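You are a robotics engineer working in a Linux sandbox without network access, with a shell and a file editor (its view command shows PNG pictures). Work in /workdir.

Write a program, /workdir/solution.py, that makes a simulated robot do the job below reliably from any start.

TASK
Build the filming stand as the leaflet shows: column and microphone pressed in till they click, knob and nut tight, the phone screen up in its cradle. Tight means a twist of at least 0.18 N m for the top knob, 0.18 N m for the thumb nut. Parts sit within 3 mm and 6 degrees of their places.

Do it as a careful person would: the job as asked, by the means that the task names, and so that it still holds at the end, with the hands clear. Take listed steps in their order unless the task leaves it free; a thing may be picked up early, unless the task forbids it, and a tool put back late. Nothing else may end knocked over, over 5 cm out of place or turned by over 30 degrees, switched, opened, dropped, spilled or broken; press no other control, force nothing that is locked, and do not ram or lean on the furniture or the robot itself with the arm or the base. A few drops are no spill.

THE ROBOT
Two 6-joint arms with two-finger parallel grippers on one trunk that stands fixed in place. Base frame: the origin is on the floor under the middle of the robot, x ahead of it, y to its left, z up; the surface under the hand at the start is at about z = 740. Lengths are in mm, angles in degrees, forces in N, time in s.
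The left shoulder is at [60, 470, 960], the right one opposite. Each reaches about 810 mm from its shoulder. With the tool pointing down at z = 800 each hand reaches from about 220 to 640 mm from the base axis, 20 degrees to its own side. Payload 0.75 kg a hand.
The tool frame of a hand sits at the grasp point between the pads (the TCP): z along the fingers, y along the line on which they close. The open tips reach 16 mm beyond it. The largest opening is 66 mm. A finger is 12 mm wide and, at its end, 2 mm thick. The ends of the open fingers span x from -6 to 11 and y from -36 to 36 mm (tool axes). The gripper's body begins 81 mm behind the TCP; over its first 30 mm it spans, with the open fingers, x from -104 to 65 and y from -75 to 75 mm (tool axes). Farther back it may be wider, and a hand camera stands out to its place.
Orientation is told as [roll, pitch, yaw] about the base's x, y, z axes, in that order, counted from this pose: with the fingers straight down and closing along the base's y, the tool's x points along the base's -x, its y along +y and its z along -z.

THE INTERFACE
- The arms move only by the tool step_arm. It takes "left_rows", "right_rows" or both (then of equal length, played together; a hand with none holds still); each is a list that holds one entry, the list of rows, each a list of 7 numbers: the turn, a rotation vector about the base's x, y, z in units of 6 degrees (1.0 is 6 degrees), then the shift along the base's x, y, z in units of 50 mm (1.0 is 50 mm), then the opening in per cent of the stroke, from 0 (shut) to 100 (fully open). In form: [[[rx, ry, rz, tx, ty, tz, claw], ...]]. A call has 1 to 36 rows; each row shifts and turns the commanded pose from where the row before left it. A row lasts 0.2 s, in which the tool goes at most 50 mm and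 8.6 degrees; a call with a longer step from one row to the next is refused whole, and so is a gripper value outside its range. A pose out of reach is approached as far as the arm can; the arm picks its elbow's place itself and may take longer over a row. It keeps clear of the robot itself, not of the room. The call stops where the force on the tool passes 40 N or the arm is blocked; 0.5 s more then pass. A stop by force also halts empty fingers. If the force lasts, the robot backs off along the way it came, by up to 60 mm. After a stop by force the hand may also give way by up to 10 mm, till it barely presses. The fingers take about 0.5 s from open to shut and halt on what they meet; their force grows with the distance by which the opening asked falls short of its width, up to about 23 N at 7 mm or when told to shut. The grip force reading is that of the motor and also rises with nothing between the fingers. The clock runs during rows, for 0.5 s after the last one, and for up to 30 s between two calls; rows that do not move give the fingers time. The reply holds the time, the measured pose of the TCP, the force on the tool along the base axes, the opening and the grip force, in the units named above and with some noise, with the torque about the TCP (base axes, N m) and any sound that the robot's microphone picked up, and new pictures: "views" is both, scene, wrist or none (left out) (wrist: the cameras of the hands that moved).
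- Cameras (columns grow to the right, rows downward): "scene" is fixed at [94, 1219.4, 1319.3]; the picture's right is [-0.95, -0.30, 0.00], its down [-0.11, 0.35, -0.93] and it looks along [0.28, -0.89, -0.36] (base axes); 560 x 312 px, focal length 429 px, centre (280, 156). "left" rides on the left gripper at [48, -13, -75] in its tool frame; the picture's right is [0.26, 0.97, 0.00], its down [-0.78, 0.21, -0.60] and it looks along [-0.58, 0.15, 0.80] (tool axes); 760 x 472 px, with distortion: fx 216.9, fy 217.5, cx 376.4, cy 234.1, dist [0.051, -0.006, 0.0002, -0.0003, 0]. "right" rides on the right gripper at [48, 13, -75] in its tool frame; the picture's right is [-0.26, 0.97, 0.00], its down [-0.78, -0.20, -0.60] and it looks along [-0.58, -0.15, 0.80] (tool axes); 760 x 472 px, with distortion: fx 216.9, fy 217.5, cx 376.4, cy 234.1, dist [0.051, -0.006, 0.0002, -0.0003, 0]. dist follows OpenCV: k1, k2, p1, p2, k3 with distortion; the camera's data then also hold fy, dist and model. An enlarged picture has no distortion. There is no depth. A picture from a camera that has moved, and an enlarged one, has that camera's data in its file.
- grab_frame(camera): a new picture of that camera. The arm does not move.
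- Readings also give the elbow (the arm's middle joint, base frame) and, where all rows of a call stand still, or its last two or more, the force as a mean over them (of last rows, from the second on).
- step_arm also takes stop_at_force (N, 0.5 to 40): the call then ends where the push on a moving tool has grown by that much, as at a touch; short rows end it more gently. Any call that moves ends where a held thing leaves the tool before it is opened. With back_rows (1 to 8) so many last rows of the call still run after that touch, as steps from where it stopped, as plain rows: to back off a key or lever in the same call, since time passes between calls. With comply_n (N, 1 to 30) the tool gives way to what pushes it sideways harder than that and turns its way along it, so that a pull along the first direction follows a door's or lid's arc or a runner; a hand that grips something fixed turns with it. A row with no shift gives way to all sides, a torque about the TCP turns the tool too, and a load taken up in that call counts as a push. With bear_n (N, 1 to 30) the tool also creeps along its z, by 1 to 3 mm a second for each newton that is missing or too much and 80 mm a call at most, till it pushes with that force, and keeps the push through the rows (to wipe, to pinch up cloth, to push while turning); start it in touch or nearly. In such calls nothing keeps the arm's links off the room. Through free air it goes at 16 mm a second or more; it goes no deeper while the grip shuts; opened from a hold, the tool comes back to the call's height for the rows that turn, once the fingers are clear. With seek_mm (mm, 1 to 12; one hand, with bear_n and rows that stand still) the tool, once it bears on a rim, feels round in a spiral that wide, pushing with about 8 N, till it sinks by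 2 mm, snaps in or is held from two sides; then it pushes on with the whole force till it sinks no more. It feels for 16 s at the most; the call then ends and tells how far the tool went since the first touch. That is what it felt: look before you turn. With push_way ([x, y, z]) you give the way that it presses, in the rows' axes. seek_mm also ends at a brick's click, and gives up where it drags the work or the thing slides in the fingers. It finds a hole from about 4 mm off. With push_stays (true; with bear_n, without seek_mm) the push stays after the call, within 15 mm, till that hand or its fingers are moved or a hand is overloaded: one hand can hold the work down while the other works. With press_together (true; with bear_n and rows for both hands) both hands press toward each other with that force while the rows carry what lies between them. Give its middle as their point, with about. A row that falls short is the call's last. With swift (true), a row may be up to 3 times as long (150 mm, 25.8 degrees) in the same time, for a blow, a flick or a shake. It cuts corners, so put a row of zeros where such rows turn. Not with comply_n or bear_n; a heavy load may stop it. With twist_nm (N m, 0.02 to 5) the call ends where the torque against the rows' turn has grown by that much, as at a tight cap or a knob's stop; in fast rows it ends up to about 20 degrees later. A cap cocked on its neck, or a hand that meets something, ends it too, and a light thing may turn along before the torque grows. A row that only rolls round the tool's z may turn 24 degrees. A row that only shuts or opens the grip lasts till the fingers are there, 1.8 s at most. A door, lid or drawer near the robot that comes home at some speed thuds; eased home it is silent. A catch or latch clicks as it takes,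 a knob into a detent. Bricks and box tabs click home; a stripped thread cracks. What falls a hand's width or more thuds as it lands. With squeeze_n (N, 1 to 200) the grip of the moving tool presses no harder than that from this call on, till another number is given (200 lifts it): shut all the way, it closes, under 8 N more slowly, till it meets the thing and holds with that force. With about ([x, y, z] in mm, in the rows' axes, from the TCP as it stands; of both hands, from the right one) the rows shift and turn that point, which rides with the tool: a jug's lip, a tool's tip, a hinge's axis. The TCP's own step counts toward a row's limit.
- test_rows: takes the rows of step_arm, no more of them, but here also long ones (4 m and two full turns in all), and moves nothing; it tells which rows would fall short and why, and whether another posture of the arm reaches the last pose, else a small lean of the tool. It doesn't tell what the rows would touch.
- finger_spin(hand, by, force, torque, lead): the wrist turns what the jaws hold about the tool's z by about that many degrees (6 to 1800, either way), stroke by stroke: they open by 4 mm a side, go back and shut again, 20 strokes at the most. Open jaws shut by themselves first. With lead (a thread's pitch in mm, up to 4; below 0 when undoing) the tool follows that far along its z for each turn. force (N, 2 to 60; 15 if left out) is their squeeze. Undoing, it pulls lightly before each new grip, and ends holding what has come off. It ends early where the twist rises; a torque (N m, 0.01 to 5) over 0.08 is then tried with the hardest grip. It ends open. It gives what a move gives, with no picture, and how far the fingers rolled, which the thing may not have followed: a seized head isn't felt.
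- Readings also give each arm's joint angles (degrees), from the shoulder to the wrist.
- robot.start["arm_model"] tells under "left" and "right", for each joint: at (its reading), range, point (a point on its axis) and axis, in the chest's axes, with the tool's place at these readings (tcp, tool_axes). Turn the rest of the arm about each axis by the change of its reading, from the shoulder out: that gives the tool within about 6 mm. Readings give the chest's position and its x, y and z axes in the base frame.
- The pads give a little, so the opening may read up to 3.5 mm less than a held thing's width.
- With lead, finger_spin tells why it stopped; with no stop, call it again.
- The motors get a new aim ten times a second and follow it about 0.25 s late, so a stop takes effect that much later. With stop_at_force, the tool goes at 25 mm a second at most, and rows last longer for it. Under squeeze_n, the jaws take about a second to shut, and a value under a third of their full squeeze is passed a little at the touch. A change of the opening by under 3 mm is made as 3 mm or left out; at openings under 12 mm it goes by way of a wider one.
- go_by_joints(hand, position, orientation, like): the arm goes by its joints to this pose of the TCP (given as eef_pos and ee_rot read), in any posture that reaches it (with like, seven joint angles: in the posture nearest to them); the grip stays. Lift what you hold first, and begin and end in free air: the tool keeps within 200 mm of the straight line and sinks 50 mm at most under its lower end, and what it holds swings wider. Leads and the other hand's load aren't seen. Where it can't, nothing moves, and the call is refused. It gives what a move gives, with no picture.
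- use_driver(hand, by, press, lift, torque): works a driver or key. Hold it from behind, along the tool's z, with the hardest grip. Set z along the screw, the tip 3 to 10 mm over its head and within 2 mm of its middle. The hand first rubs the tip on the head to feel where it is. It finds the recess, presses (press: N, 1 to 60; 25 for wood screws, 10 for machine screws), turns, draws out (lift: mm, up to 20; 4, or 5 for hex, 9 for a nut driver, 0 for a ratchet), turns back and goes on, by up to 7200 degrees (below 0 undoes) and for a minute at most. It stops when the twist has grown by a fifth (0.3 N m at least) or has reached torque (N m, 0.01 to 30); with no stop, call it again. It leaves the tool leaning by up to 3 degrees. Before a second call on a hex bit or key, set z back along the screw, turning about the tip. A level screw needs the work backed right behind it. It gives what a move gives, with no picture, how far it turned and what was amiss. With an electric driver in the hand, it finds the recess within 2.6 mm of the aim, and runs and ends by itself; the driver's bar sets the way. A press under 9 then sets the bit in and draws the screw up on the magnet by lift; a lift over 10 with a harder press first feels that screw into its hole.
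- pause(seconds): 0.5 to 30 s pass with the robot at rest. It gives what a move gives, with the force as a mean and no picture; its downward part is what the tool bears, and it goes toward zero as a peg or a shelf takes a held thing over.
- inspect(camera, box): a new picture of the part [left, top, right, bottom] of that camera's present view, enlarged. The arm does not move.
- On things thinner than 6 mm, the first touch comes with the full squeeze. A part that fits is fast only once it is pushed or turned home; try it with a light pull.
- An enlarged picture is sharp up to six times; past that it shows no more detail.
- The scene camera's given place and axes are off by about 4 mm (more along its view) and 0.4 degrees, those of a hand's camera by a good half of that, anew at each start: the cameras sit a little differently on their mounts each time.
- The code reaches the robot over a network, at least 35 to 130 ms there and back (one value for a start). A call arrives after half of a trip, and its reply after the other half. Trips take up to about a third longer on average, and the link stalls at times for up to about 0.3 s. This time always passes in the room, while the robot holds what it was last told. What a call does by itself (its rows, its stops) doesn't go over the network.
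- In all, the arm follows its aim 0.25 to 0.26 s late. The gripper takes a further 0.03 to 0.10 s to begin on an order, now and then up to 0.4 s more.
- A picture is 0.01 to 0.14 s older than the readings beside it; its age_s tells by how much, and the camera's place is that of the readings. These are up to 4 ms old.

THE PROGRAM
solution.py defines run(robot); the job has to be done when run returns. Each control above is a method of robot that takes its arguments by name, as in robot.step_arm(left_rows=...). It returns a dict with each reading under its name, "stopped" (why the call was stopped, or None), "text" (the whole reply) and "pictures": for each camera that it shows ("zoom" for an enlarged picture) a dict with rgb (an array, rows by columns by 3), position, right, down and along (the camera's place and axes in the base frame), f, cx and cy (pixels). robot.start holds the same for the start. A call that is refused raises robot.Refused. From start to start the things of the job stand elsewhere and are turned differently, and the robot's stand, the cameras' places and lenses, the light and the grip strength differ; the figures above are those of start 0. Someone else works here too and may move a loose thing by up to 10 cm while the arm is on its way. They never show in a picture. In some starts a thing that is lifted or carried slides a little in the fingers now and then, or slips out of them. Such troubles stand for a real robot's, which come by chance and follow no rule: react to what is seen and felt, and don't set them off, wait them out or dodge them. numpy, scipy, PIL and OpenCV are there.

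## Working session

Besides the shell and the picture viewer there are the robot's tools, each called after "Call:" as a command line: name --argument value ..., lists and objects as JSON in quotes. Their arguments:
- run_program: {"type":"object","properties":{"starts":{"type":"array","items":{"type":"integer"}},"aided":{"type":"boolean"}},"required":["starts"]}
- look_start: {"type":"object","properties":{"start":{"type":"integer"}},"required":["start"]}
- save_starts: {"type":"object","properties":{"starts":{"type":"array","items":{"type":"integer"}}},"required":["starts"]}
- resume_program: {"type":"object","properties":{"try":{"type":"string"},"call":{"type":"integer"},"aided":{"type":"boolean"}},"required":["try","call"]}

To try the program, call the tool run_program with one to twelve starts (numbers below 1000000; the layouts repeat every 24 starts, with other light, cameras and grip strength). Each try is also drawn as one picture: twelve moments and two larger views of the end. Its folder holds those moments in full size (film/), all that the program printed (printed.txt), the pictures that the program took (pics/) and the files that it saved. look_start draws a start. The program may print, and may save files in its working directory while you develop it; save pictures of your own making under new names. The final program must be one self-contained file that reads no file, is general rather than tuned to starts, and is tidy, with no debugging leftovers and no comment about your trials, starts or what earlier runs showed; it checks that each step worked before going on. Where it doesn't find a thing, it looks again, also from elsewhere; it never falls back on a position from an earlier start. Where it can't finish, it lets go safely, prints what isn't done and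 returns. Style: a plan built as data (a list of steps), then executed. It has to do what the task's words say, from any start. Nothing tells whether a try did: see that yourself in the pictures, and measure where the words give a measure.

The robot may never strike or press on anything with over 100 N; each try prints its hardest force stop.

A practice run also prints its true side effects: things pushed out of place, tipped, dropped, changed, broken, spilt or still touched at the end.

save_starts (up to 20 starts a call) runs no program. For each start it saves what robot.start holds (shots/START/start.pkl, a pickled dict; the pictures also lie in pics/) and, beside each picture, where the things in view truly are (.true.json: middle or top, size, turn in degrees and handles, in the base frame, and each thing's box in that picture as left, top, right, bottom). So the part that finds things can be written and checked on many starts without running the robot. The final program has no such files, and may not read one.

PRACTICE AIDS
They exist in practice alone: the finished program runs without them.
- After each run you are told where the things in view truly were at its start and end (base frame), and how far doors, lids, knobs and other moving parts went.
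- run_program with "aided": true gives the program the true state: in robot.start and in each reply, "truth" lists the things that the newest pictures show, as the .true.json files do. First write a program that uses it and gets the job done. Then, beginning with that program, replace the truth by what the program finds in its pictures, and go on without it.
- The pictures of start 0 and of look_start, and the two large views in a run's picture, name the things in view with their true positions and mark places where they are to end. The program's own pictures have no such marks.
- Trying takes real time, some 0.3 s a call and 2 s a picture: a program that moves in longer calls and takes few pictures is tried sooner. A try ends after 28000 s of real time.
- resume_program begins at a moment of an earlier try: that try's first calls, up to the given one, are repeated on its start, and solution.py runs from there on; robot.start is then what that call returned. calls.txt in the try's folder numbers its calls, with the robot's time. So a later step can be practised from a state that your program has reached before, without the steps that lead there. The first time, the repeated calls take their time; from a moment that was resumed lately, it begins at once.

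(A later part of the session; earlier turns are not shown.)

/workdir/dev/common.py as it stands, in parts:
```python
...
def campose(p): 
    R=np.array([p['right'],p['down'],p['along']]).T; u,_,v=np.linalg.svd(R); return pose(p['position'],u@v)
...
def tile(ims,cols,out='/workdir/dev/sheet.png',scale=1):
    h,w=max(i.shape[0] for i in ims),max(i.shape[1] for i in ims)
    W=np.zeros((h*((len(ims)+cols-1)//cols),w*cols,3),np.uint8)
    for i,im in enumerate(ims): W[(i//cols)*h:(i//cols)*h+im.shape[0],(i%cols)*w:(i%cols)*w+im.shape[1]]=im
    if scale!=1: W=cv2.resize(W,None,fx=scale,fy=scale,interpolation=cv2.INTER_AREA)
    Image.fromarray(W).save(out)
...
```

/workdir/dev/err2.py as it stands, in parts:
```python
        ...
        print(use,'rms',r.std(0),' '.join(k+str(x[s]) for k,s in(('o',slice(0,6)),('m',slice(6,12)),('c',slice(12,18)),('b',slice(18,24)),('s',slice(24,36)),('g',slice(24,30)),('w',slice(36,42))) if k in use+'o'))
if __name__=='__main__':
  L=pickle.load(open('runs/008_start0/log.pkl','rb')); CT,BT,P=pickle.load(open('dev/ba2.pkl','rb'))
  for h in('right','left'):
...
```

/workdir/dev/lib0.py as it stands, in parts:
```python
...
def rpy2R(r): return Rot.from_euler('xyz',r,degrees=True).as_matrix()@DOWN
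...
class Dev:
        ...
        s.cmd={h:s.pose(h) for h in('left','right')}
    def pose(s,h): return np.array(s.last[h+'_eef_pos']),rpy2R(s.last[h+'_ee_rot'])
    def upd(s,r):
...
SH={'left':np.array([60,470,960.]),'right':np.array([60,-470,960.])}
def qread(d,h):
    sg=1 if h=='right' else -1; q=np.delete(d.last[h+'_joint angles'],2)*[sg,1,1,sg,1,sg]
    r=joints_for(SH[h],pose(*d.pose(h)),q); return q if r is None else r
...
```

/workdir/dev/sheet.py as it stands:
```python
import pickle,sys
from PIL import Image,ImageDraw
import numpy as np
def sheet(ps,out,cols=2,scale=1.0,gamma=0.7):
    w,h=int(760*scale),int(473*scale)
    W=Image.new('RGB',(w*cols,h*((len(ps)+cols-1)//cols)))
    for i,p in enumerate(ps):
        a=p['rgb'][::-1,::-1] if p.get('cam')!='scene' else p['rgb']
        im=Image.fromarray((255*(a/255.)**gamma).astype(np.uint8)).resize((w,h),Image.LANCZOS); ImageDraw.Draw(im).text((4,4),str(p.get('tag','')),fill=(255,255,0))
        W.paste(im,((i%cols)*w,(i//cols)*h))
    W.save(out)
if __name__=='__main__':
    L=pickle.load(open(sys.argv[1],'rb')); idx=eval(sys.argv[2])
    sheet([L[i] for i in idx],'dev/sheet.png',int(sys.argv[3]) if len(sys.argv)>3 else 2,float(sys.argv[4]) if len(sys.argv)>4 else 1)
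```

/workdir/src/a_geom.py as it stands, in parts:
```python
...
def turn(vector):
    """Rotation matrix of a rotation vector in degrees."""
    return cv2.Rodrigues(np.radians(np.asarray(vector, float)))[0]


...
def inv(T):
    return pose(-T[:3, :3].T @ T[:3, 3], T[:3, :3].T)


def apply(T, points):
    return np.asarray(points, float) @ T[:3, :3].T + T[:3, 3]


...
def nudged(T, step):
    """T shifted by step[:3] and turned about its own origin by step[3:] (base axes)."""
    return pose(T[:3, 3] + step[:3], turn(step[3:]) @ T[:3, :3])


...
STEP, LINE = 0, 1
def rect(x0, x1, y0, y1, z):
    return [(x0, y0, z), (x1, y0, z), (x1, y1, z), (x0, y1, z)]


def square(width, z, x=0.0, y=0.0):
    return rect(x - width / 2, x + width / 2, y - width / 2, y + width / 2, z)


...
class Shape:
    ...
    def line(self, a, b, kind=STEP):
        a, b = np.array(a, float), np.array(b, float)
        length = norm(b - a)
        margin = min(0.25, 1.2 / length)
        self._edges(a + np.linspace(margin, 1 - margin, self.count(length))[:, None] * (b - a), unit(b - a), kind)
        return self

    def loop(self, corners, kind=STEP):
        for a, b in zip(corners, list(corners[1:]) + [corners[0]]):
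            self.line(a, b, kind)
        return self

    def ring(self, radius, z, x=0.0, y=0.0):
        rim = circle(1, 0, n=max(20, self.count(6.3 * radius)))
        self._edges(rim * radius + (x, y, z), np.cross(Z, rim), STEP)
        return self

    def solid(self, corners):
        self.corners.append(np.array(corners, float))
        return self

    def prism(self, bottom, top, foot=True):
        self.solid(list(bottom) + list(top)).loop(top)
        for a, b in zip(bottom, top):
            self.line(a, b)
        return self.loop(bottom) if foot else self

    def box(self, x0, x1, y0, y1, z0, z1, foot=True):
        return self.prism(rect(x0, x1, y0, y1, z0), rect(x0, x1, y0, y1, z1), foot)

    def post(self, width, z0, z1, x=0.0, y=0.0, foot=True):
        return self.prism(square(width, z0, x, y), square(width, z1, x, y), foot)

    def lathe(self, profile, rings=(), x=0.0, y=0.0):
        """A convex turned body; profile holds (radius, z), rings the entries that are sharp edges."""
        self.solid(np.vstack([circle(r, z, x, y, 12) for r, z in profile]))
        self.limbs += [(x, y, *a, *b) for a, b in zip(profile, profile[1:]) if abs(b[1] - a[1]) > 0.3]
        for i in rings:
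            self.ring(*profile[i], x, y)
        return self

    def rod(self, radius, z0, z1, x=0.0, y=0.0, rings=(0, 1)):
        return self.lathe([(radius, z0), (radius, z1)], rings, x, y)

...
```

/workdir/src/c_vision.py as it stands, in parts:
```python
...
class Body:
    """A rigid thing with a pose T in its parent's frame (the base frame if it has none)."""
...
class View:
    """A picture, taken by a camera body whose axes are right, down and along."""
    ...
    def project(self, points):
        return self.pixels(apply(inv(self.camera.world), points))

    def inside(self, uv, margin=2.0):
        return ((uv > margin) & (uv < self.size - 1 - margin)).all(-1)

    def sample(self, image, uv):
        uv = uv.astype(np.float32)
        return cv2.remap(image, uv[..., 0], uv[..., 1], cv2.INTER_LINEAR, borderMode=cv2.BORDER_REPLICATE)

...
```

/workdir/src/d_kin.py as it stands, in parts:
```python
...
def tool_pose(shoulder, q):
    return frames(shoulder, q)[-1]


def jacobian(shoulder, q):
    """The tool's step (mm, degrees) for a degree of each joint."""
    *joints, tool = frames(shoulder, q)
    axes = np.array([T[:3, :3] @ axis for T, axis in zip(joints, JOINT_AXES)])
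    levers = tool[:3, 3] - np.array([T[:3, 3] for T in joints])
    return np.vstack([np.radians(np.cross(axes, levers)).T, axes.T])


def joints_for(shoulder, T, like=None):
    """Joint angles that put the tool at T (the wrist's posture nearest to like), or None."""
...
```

```bash
cd /workdir; cat > dev/a3.py <<'EOF'
exec(open('dev/common.py').read())
rec=pickle.load(open('runs/009_start0/rec.pkl','rb'))
A=[];Tq=[]
for i,(h,tag,qc,q,w,f,t) in enumerate(rec):
    J=jacobian(SH[h],q); tau=(J[:3].T*57.3/1000)@f+J[3:].T@w[3:]; A.append(np.radians(qc-q)); Tq.append(tau)
    if tag=='goj': print(q)
    if i<42 or tag in('goj','+3','0','-3','-2'): print(h[0],tag.ljust(5),qc-q,tau if i<6 else '')
A=np.array(A);Tq=np.array(Tq)
for j in range(6):
    c=np.polyfit(A[:,j],Tq[:,j],1); print(j,c,np.std(Tq[:,j]-np.polyval(c,A[:,j])))
EOF
python3 dev/a3.py; python3 dev/sheet.py runs/009_start0/log.pkl "[1,3,5,7,9,12]" 3 0.75
```

```text
[43.47 29.5  76.84 -7.9  20.89  9.35]
r goj   [-0.12 -0.42 -0.75 -0.13 -0.83  0.12] [-0.55  0.27  1.28 -0.07  0.79 -0.03]
r +3    [ 0.05 -2.2   0.23  0.23 -0.16 -0.08] [-0.06  0.66 -0.85 -0.05 -0.64 -0.03]
r  wait [ 0.07 -2.12  0.08  0.04 -0.26  0.01] [ 0.09  0.73 -0.79  0.   -0.62 -0.01]
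r 0     [-0.05 -0.12 -1.29 -0.43 -0.37  0.07] [ 0.49 -0.22  1.03  0.1   0.66  0.02]
r  wait [-0.01 -0.2  -1.15 -0.72 -0.31  0.43] [-0.03 -0.13  0.99  0.04  0.65  0.02]
r -3    [-0.19 -0.5  -0.8   0.17 -0.5  -0.54] [-0.38 -0.53  0.8   0.05  0.57  0.07]
r  wait [-0.19 -0.54 -0.7   0.21 -0.45 -0.53] 
r 0     [-0.31 -2.12  0.07  0.44 -0.08 -0.15] 
r  wait [-0.17 -1.93 -0.29  0.41 -0.   -0.35] 
r +.3   [ 0.13 -2.03 -0.03 -0.53 -0.1   0.63] 
r +.6   [ 0.09 -2.06 -0.04  0.34 -0.19 -0.12] 
r +.7   [ 0.2  -2.04 -0.41  0.32  0.17 -0.11] 
r .4    [-0.14 -1.75 -0.64  0.59 -0.02 -0.83] 
r .1    [-0.24 -1.4  -0.93  0.45 -0.31 -0.85] 
r -.2   [-0.23 -1.14 -1.03  0.9  -0.29 -0.92] 
r -.5   [-0.08 -0.82 -1.15 -0.09 -0.24 -0.13] 
r -.8   [-0.19 -0.53 -1.18  0.28 -0.32 -0.53] 
r -1.1  [-0.24 -0.25 -1.27  0.21 -0.09 -0.34] 
r -1.4  [-0.12 -0.28 -0.95  0.15 -0.37 -0.57] 
r -1.7  [-0.24 -0.2  -1.17  0.68 -0.12 -1.19] 
r -2    [-0.2  -0.38 -1.    0.45 -0.32 -0.45] 
r  wait [-0.13 -0.4  -0.94  0.04 -0.26 -0.26] 
[ 26.5   21.16 106.53  -1.85  43.6    7.66]
r goj   [-0.   -1.7  -0.03  0.23  0.51 -0.11] 
r +3    [ 0.05 -1.87  0.3   0.44  0.39 -0.09] 
r  wait [ 0.08 -1.81  0.2   0.41  0.33 -0.04] 
r 0     [ 0.02 -0.42 -0.32 -0.22 -0.85 -0.14] 
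r  wait [ 0.06 -0.45 -0.24 -0.21 -0.8  -0.1 ] 
r -3    [-0.11 -0.37 -0.47 -0.21 -0.73  0.08] 
r  wait [-0.08 -0.42 -0.44 -0.21 -0.41  0.21] 
r 0     [-0.16 -1.8   0.18  0.22  0.19  0.45] 
r  wait [-0.13 -1.4  -0.31 -0.03  0.2   0.35] 
r +.3   [ 0.06 -1.68 -0.21  0.17  0.18  0.12] 
r +.6   [-0.03 -1.58 -0.2   0.48  0.38 -0.37] 
r +.7   [-0.12 -1.61 -0.11  0.61  0.41 -0.48] 
r .4    [-0.22 -1.25 -0.5   0.28  0.15 -0.55] 
r .1    [-0.24 -0.91 -0.76  0.16  0.06 -0.21] 
r -.2   [-0.04 -0.65 -0.7  -0.2  -0.26  0.03] 
r -.5   [-0.09 -0.33 -0.91  0.   -0.01 -0.39] 
r -.8   [-0.05 -0.23 -0.99 -0.31 -0.11  0.15] 
r -1.1  [-0.1  -0.32 -0.7  -0.48 -0.43 -0.09] 
r -1.4  [-0.22 -0.28 -0.66 -0.13 -0.53  0.2 ] 
r -1.7  [-0.18 -0.26 -0.51 -0.35 -0.79  0.17] 
r -2    [-0.11 -0.31 -0.65 -0.42 -0.72  0.06] 
[-43.41  29.4   76.26   8.15  20.38  -9.76]
l goj   [ 0.06 -0.32 -0.17 -0.12 -0.32  0.29] 
l +3    [-0.18 -2.06 -0.28  0.48  0.21 -0.33] 
l 0     [ 0.03 -0.3  -1.12 -0.88 -0.45  0.61] 
l -3    [-0.03 -0.36 -1.05 -0.11 -0.34  0.27] 
l 0     [-0.2  -2.35 -0.    0.17  0.37  0.37] 
l -2    [-0.07 -0.36 -1.25 -0.38 -0.06  0.33] 
0 [-27.34   0.02] 0.31203056965667014
1 [-18.66  -0.15] 0.31988338527742516
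2 [-94.93  -0.76] 0.5999826238833478
3 [-1.07  0.02] 0.06789283608680409
4 [-79.5   -0.17] 0.44020429480039674
5 [-1.39  0.01] 0.03443693882613059
```

View /workdir/dev/sheet.png

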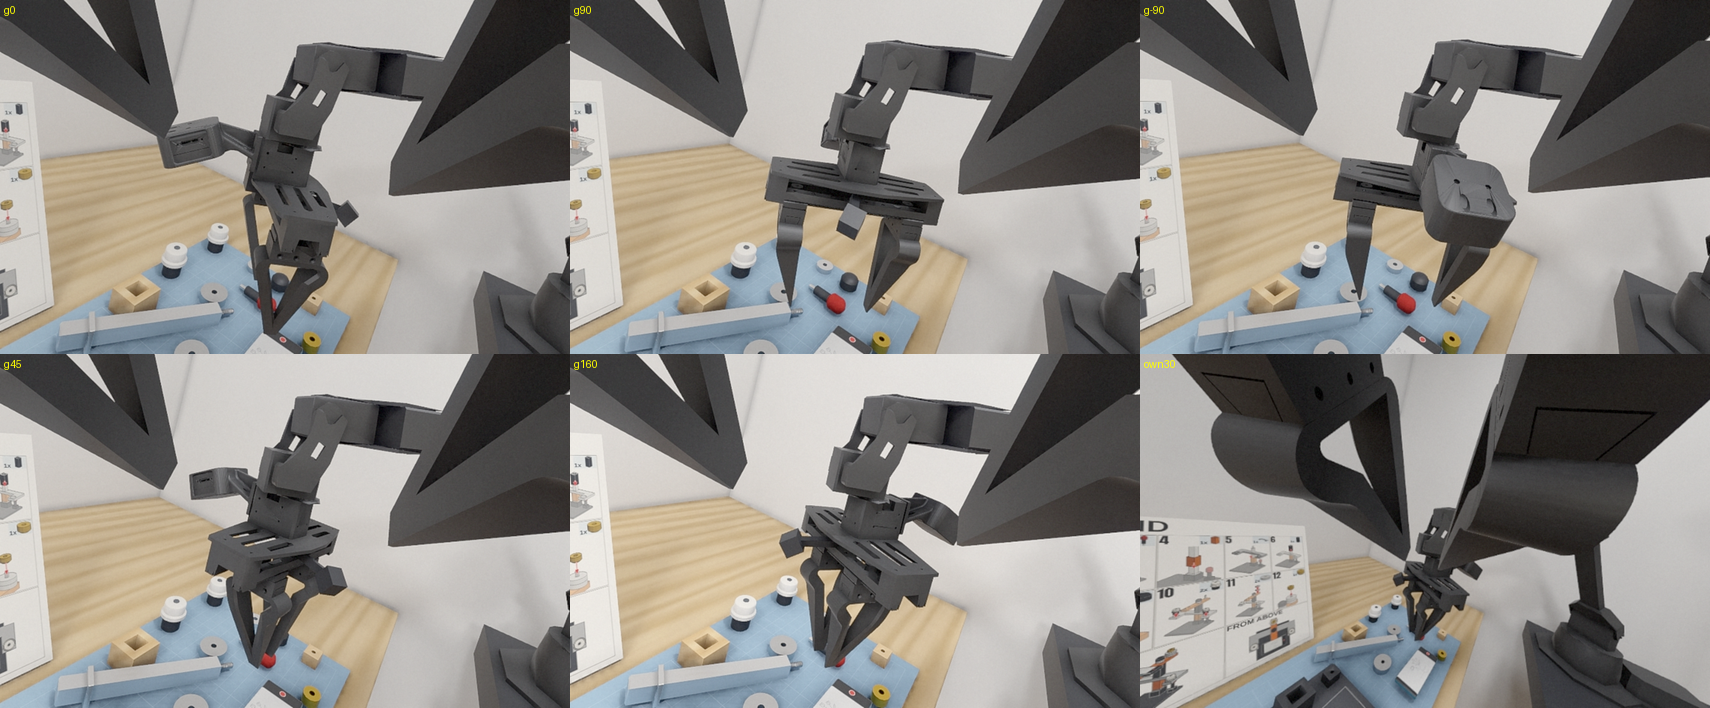

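```bash
cd /workdir; cat > dev/g1.py <<'EOF'
exec(open('dev/common.py').read())
L=pickle.load(open('runs/009_start0/log.pkl','rb'))
CAL={'right':([-2.1,0.53,0.31,3.56,-0.78,4.73],[1.05,2.34,-0.91,-0.01,0.11,0.01],[2.7,0.27,3.15,0.27,-0.65,0.94]),'left':([-0.64,-0.56,-0.19,-0.12,0.43,-4.22],[-0.1,-2.46,1.82,-0.16,0.07,0],[-2.37,-1.49,-0.49,-0.04,0.54,0.77])}
def true_tool(p,h):
    rd=p['read']; t=pose(rd[h+'_eef_pos'],rpy2R(rd[h+'_ee_rot'])); sg=1 if h=='right' else -1
    q=joints_for(SH[h],t,np.delete(rd[h+'_joint angles'],2)*[sg,1,1,sg,1,sg]); o,m,w=map(np.array,CAL[h])
    return pose(w[:3],turn(w[3:]))@tool_pose(SH[h],q+o),t,q
def view_of(p):
    h=p['cam']; T,t,q=true_tool(p,h); M=nudged(inv(t)@campose(p),np.array(CAL[h][1])); return View(p,Body('c',None,T@M)),T
def rectify(v,T,ax,val,a0,a1,z0,z1,S):
    A,Zs=np.meshgrid(np.arange(a0,a1,1/S),np.arange(z0,z1,1/S)); P=np.stack([A,0*A+val,Zs] if ax=='y' else [0*A+val,A,Zs],-1)
    im=(255*(v.sample(v.rgb,v.project(apply(T,P)))/255.)**.55).astype(np.uint8).copy()
    for a in range(-200,200,20):
        if a0<=a<a1: cv2.line(im,(int((a-a0)*S),0),(int((a-a0)*S),9999),(255,255,0) if a else (255,0,0),1); cv2.putText(im,str(a),(int((a-a0)*S)+2,10),0,.35,(0,0,255))
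    for z in range(-300,40,20):
        if z0<=z<z1: cv2.line(im,(0,int((z-z0)*S)),(9999,int((z-z0)*S)),(255,255,0) if z else (255,0,0),1); cv2.putText(im,str(z),(0,int((z-z0)*S)-2),0,.35,(0,0,255))
    return im
if __name__=='__main__':
  ims=[]
  for i,ax,val in((1,'y',0),(1,'y',33),(1,'y',75),(3,'x',28)):
    v,_=view_of(L[i]); T=true_tool(L[i],'right')[0]; print(apply(inv(T),v.camera.place))
    ims.append(rectify(v,T,ax,val,-115 if val==0 else -85,85,-240,30,2.6))
  tile(ims,4,scale=.9)
EOF
python3 dev/g1.py
```

```text
[ -85.37  280.21 -180.89]
[ -85.37  280.21 -180.89]
[ -85.37  280.21 -180.89]
[ 278.26   87.17 -180.92]
```

View /workdir/dev/sheet.png

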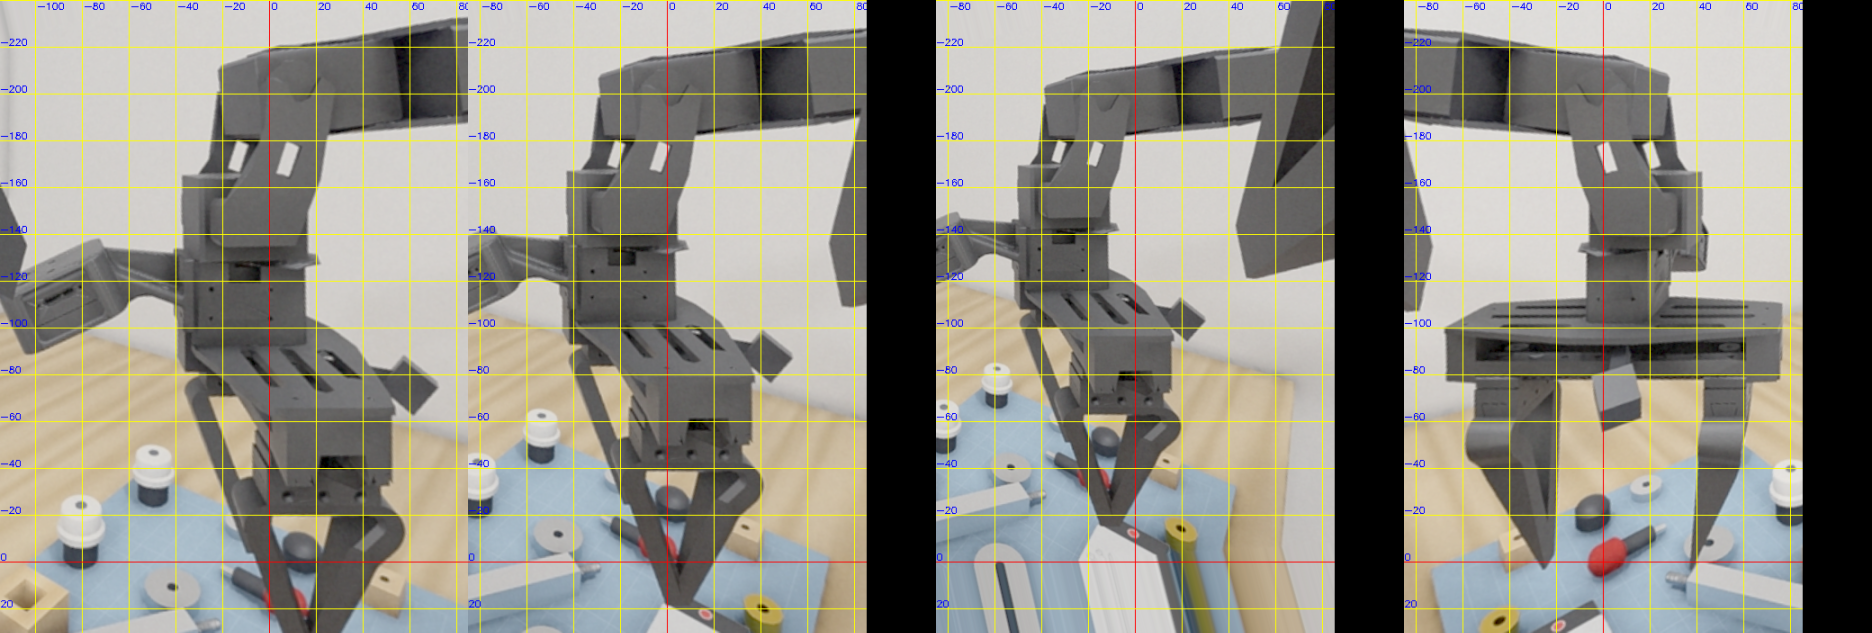

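```bash
cd /workdir; cat > dev/g2.py <<'EOF'
exec(open('dev/g1.py').read().split("if __name__")[0])
ims=[]
for i in(10,11,12,13):
    print(L[i]['read']['left_width'])
    im=cv2.resize((255*(L[i]['rgb'][140:472,130:630]/255.)**.5).astype(np.uint8),None,fx=1.8,fy=1.8,interpolation=cv2.INTER_CUBIC)
    for u in range(150,630,50): cv2.putText(im,'|%d'%u,(int((u-130+.5)*1.8)-2,10),0,.4,(255,0,0))
    for v in range(150,472,50): cv2.putText(im,'-%d'%v,(0,int((v-140+.5)*1.8)+4),0,.4,(255,0,0))
    ims.append(im)
tile(ims,2)
EOF
python3 dev/g2.py
```

```text
65.9
40.0
20.0
0.0
```

View /workdir/dev/sheet.png

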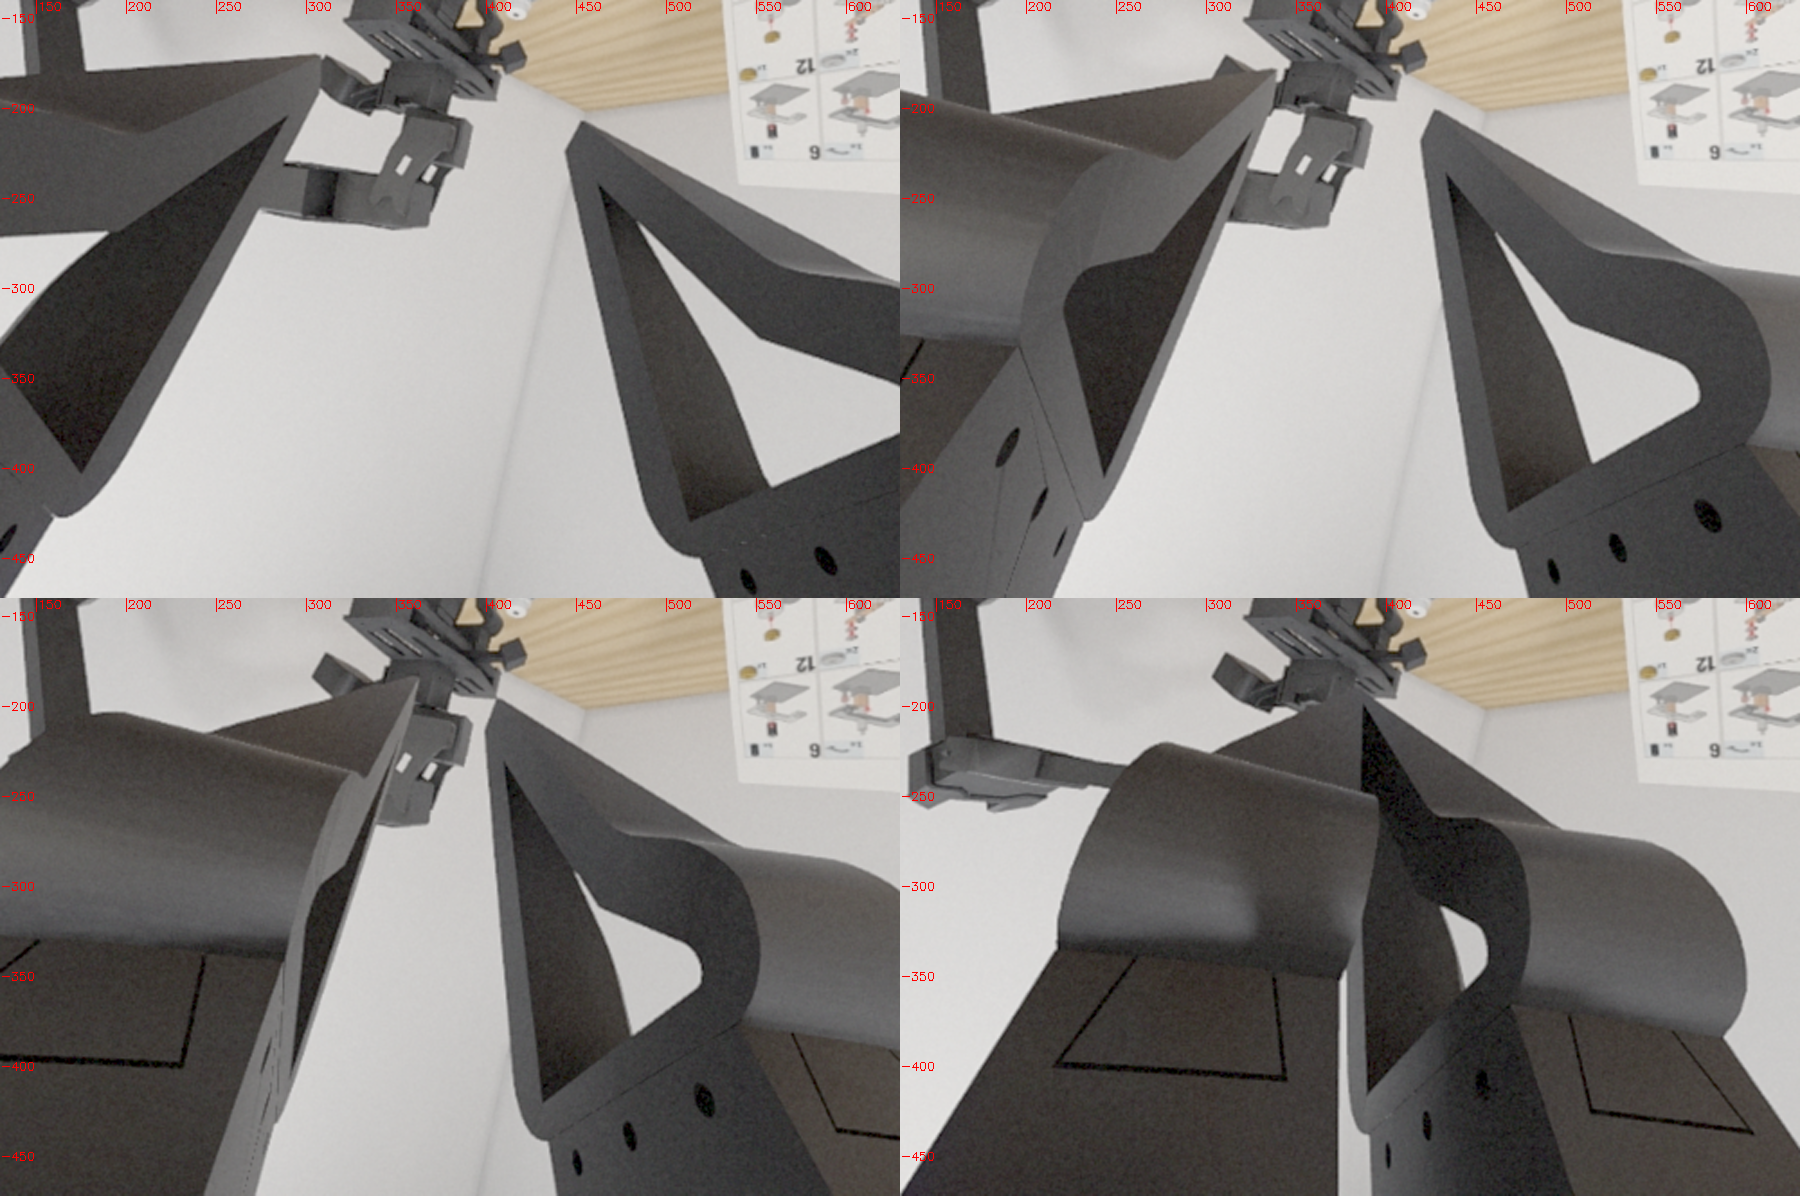

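```bash
cd /workdir; cat > dev/g3.py <<'EOF'
exec(open('dev/g1.py').read().split("if __name__")[0])
from scipy.optimize import least_squares
v,T=view_of(L[10]); M=inv(T)@v.camera.T; v.camera.T=M; print(M)
W=[65.9,40,20,0]
pts={'+tipA':[(584,122),(536,112),(497,100),(462,92)],'+tipB':[(566,152),(521,141),(486,131)],'+apex':[(599,184),(547,173),(506,163)],'+corner':[(690,520),(608,511),(541,504),(466,497)],
'+knee':[(775,264),(682,243),(622,232),(533,217)],'+bulge':[None,(868,365),(760,350),(630,330)],'+far':[(650,505),(575,497),(517,490)],'+seam':[None,(847,446),(743,424),(611,406)],'+outerbulge':[None,None,None,(846,380)],
'-tipA':[(318,55),(374,70),(418,80)],'-tipB':[(322,86),(378,98),(418,110)],'-apex':[(287,117),(350,131)],'-corner':[(82,472),(204,476),(293,472)],'-knee':[(145,133),(275,160),(362,178)],'-seam':[None,(118,346),(283,362),(441,380)],'-far':[(115,465),(217,478),(297,480)]}
for n,l in pts.items():
    sg=1 if n[0]=='+' else -1; obs=[(w,np.array(p)/1.8+[129.5,139.5]) for w,p in zip(W,l) if p]
    if len(obs)<2: continue
    r=least_squares(lambda x:np.concatenate([v.project(x+Y*sg*w/2)-uv for w,uv in obs]),np.array([0,0,-10.])); print(n,r.x,np.abs(r.fun).max().round(1))
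EOF
python3 dev/g3.py
```

```text
[[  0.26  -0.78  -0.58  47.55]
 [  0.97   0.2    0.15 -14.86]
 [ -0.    -0.6    0.8  -73.01]
 [  0.     0.     0.     1.  ]]
+tipA [ 7.93 -0.17 15.67] 1.1
+tipB [-1.31 -0.61 15.46] 0.8
+apex [ 1.38  1.8  -1.3 ] 0.3
+corner [-15.32   4.97 -56.1 ] 1.1
+knee [ 18.72   4.57 -38.07] 4.9
+bulge [ 25.52   5.22 -56.56] 2.9
+far [-24.38   5.83 -52.34] 0.5
+seam [ 20.53   5.11 -59.85] 3.9
-tipA [ 9.14 -1.17 13.65] 0.6
-tipB [ 2.59  0.6  12.31] 0.7
-apex [ 0.5  -3.23 -0.64] 0.0
-corner [-16.22  -7.7  -55.47] 3.8
-knee [ 17.82  -6.91 -36.45] 0.6
-seam [ 20.25  -8.12 -59.63] 3.3
-far [-24.97  -7.59 -53.06] 2.3
```

```bash
cd /workdir; cat > src/b_parts.py <<'EOF'
# ---------------------------------------------------------------------------
# The things of the job. The world frame lies in the middle of the mat's top, x away from the robot.
# A part's frame is upright and unturned when the part is built in; its origin is under its (main) hole.
# ---------------------------------------------------------------------------
MAT_HALF = np.array([150.0, 400.0])
MAT_HEIGHT, TABLE_LEVEL = 746.0, -6.0
COLUMN_AT, MIC_AT = np.array([55.1, 0.0]), np.array([55.1, -61.9])
LAMP_HOLE, BOOM_STUD, CRADLE_AT = np.array([-53.7, 95.8]), 55.2, -89.8


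def mat_shape(grid):
    shape = Shape(2.0).loop(rect(-149.8, 149.8, -399.8, 399.8, 0))
    for x in range(-130, 131, 20) if grid else ():
        shape.line((x, -380, 0), (x, 380, 0), LINE)
    for y in range(-380, 381, 20) if grid else ():
        shape.line((-130, y, 0), (130, y, 0), LINE)
    return shape


def base_shape():
    return (Shape().post(169, 0, 11.7, foot=False).loop(rect(-76.1, 22.1, -72.9, 72.9, 11.8), LINE)
            .post(39.4, 11.7, 41.6, *COLUMN_AT).loop(square(20.3, 41.6, *COLUMN_AT))
            .post(23.5, 11.7, 29.6, *MIC_AT).ring(3.1, 29.6, *MIC_AT))


def column_shape():
    return (Shape().post(20.1, 0, 27.6).post(29.5, 27.6, 33.4).post(20.1, 33.4, 193.2, foot=False)
            .prism(square(20.1, 193.2), square(16, 195.4), foot=False)
            .lathe([(3.86, 195.4), (3.86, 216.6), (3.0, 217.7)], [2]))


def mic_shape():
    return (Shape().rod(2.9, 0, 13.8, rings=[0]).rod(6.85, 13.8, 43.6, rings=[0])
            .lathe([(7.2, 43.6), (11.3, 47.9), (11.3, 65.5), (8.2, 70.6), (2.5, 73.8)], [0]))


def spacer_shape(height):
    return Shape().post(29.6, 0, height - 0.4).loop(square(20.6, height - 0.4))


def yoke_shape():
    shape = Shape().solid(rect(-17, 17, -76, 76, 0) + rect(-17, 17, -76, 76, 15.6)).loop(square(20.2, 15.6))
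    corners = [(17, -116.9), (17, 116.9), (-74.9, 116.9), (-74.9, 75.1), (-17, 75.1), (-17, -75.1), (-74.9, -75.1),
               (-74.9, -116.9)]
    for z in (0.1, 15.6):
        shape.loop([(x, y, z) for x, y in corners])
    for x, y in corners:
        shape.line((x, y, 0), (x, y, 15.6))
    for side in (-1, 1):
        arm = (-74.9, 17, side * 75.1, side * 116.9)
        shape.solid(rect(*arm, 0) + rect(*arm, 15.6)).ring(14.8, 15.6, LAMP_HOLE[0], side * LAMP_HOLE[1])
    return shape


def boom_shape():
    shape = Shape().box(-114.6, 75, -15.8, 15.8, 0.1, 15.6).loop(square(20.2, 15.6))
    shape.lathe([(3.86, 15.6), (3.86, 55), (3.0, 56)], [0, 2], BOOM_STUD)
    for x in (CRADLE_AT - 14, CRADLE_AT + 14):
        shape.rod(3.8, 15.6, 21.5, x, rings=[0])
    return shape


def disc_shape(radius, height, hole):
    return Shape().rod(radius, 0, height).ring(hole, height)


def knob_shape():
    return Shape().lathe([(15.7, 0.3), (15.7, 17.1), (12.6, 21.0), (7, 23.1), (1, 23.8)], [0, 1])


def nut_shape():
    return Shape().rod(8.7, 0, 3.6, rings=[0]).rod(12.75, 3.6, 15.9).ring(4.1, 15.9)


def lamp_shape():
    return (Shape().rod(14.5, 0, 23.7, rings=[0]).rod(20, 23.7, 28.9)
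            .lathe([(17, 28.9), (17, 43.6), (14.8, 45.9)]).ring(4.9, 46.2))


def cradle_shape():
    shape = Shape().solid(rect(-28.7, 28.7, -60, 60, 0) + rect(-28.7, 28.7, -60, 60, 7.8))
    wall = [(-31.5, 31), (-31.5, 62.4), (31.5, 62.4), (31.5, 31), (28.8, 31), (28.8, 59.8), (-28.8, 59.8), (-28.8, 31)]
    for side in (-1, 1):
        for z in (0.1, 7.8):
            shape.line((side * 28.7, -31, z), (side * 28.7, 31, z))
        shape.ring(4.2, 7.8, side * 14).loop(rect(-20, 20, side * 31, side * 52.5, 7.8))
        shape.loop([(x, side * y, 14.7) for x, y in wall])
        for x, y in wall[:4]:
            shape.line((x, side * y, 0), (x, side * y, 14.7))
        for (x0, y0), (x1, y1) in zip(wall[:3], wall[1:4]):
            shape.line((x0, side * y0, 0.1), (x1, side * y1, 0.1))
        for x0, x1, y0 in ((-31.5, -28.8, 31), (28.8, 31.5, 31), (-31.5, 31.5, 59.8)):
            shape.solid(rect(x0, x1, side * y0, side * 62.4, 0) + rect(x0, x1, side * y0, side * 62.4, 14.7))
    return shape


def phone_shape():
    shape = Shape().box(-27.6, 27.6, -58.5, 58.5, 0.6, 8.4).ring(4.2, 8.7, 0, -49.5)
    return shape.line((-26, -40.2, 8.7), (26, -40.2, 8.7)).line((-26, 52.7, 8.7), (26, 52.7, 8.7))


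def slab(x0, x1, y0, y1, z0, z1, **options):
    return Shape(**options).solid(rect(x0, x1, y0, y1, z0) + rect(x0, x1, y0, y1, z1))


SHAPES = {
    "base": base_shape(), "column": column_shape(), "microphone": mic_shape(),
    "short spacer": spacer_shape(55), "long spacer": spacer_shape(75), "yoke": yoke_shape(), "boom": boom_shape(),
    "washer": disc_shape(15, 9, 4.25), "weight": disc_shape(21, 11.9, 4.1), "knob": knob_shape(), "nut": nut_shape(),
    "lamp": lamp_shape(), "cradle": cradle_shape(), "phone": phone_shape(),
    "column rest": Shape().post(44, 0, 32).loop(square(21.4, 32)),
    "microphone rest": Shape().post(26, 0, 20).ring(3.5, 20),
}


# The gripper in its tool frame. A finger's frame lies on its gripping face; side is +1 or -1 along y.
def finger_shape(side):
    tip = [(-1.3, 0, 15.8), (8.5, 0, 15.8), (-1.3, 2.5, 15.8), (8.5, 2.5, 15.8)]
    knee = [(-19, 4.5, -38), (18.5, 4.5, -38), (-19, 16, -38), (18.5, 22, -38)]
    heel = [(-25, 6, -54), (26, 6, -48), (26, 24, -48), (26, 6, -56), (26, 24, -56), (-22, 20, -54)]
    root = [(x, y, -79) for x in (-21, 21) for y in (7, 27)]
    shape = Shape(halo=1.8)
    for corners in (tip + knee, knee + heel + root):
        shape.solid([(x, side * y, z) for x, y, z in corners])
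    return shape


def palm_shape(side):
    shape = Shape(halo=2.0)
    for x0, x1, y0, y1, z0, z1 in ((-22, 22, -75, 75, -104, -79), (20, 34, -35, 35, -104, -79),
                                   (-39, 22, -23, 23, -215, -104), (-66, -38, -15, 15, -136, -104)):
        shape.solid(rect(x0, x1, y0, y1, z0) + rect(x0, x1, y0, y1, z1))
    shape.solid([(x, y, z) for x, z in ((-108, -116), (-99, -88), (-58, -108), (-69, -139)) for y in (-23, 23)])
    return shape.solid([(x, side * y, z) for x, z in ((44, -84), (54, -70), (67, -80), (58, -94), (34, -92))
                        for y in (4, 26)])


FOREARM_SHAPE = slab(-30, 320, -28, 28, -26, 26, halo=2.0)
UPPER_ARM_SHAPE = slab(-25, 85, -35, 35, 0, 330, halo=2.0)
EOF
cat > dev/lf.py <<'EOF'
exec(open('dev/common.py').read())
L=pickle.load(open('runs/008_start0/log.pkl','rb')); CT,BT,P=pickle.load(open('dev/ba2.pkl','rb'))
def ortho(i,P): v=View(L[i],Body('c',None,CT[i//2])); uv=v.project(P); return v.sample(v.rgb,uv)*v.inside(uv)[...,None].astype(np.uint8)
xs,ys=np.meshgrid(np.arange(900,100,-1.),np.arange(520,-520,-2.),indexing='ij')
ims=[]
for i in(54,58,38):
    im=ortho(i,np.stack([xs,ys,0*xs+740],-1)).copy()
    for x in range(150,900,50): cv2.putText(im,'-%d'%(x-515),(0,900-x+4),0,.4,(255,0,0))
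    for y in range(-500,520,100): cv2.putText(im,'|%d'%(y-5),((520-y)//2-2,10),0,.4,(255,0,0))
    ims.append(im)
tile(ims,3)
EOF
python3 dev/lf.py; grep -h -o '{"name": "stand leaflet[^}]*}' -r shots runs --include=*.json | head
```

```text
(no output)
```

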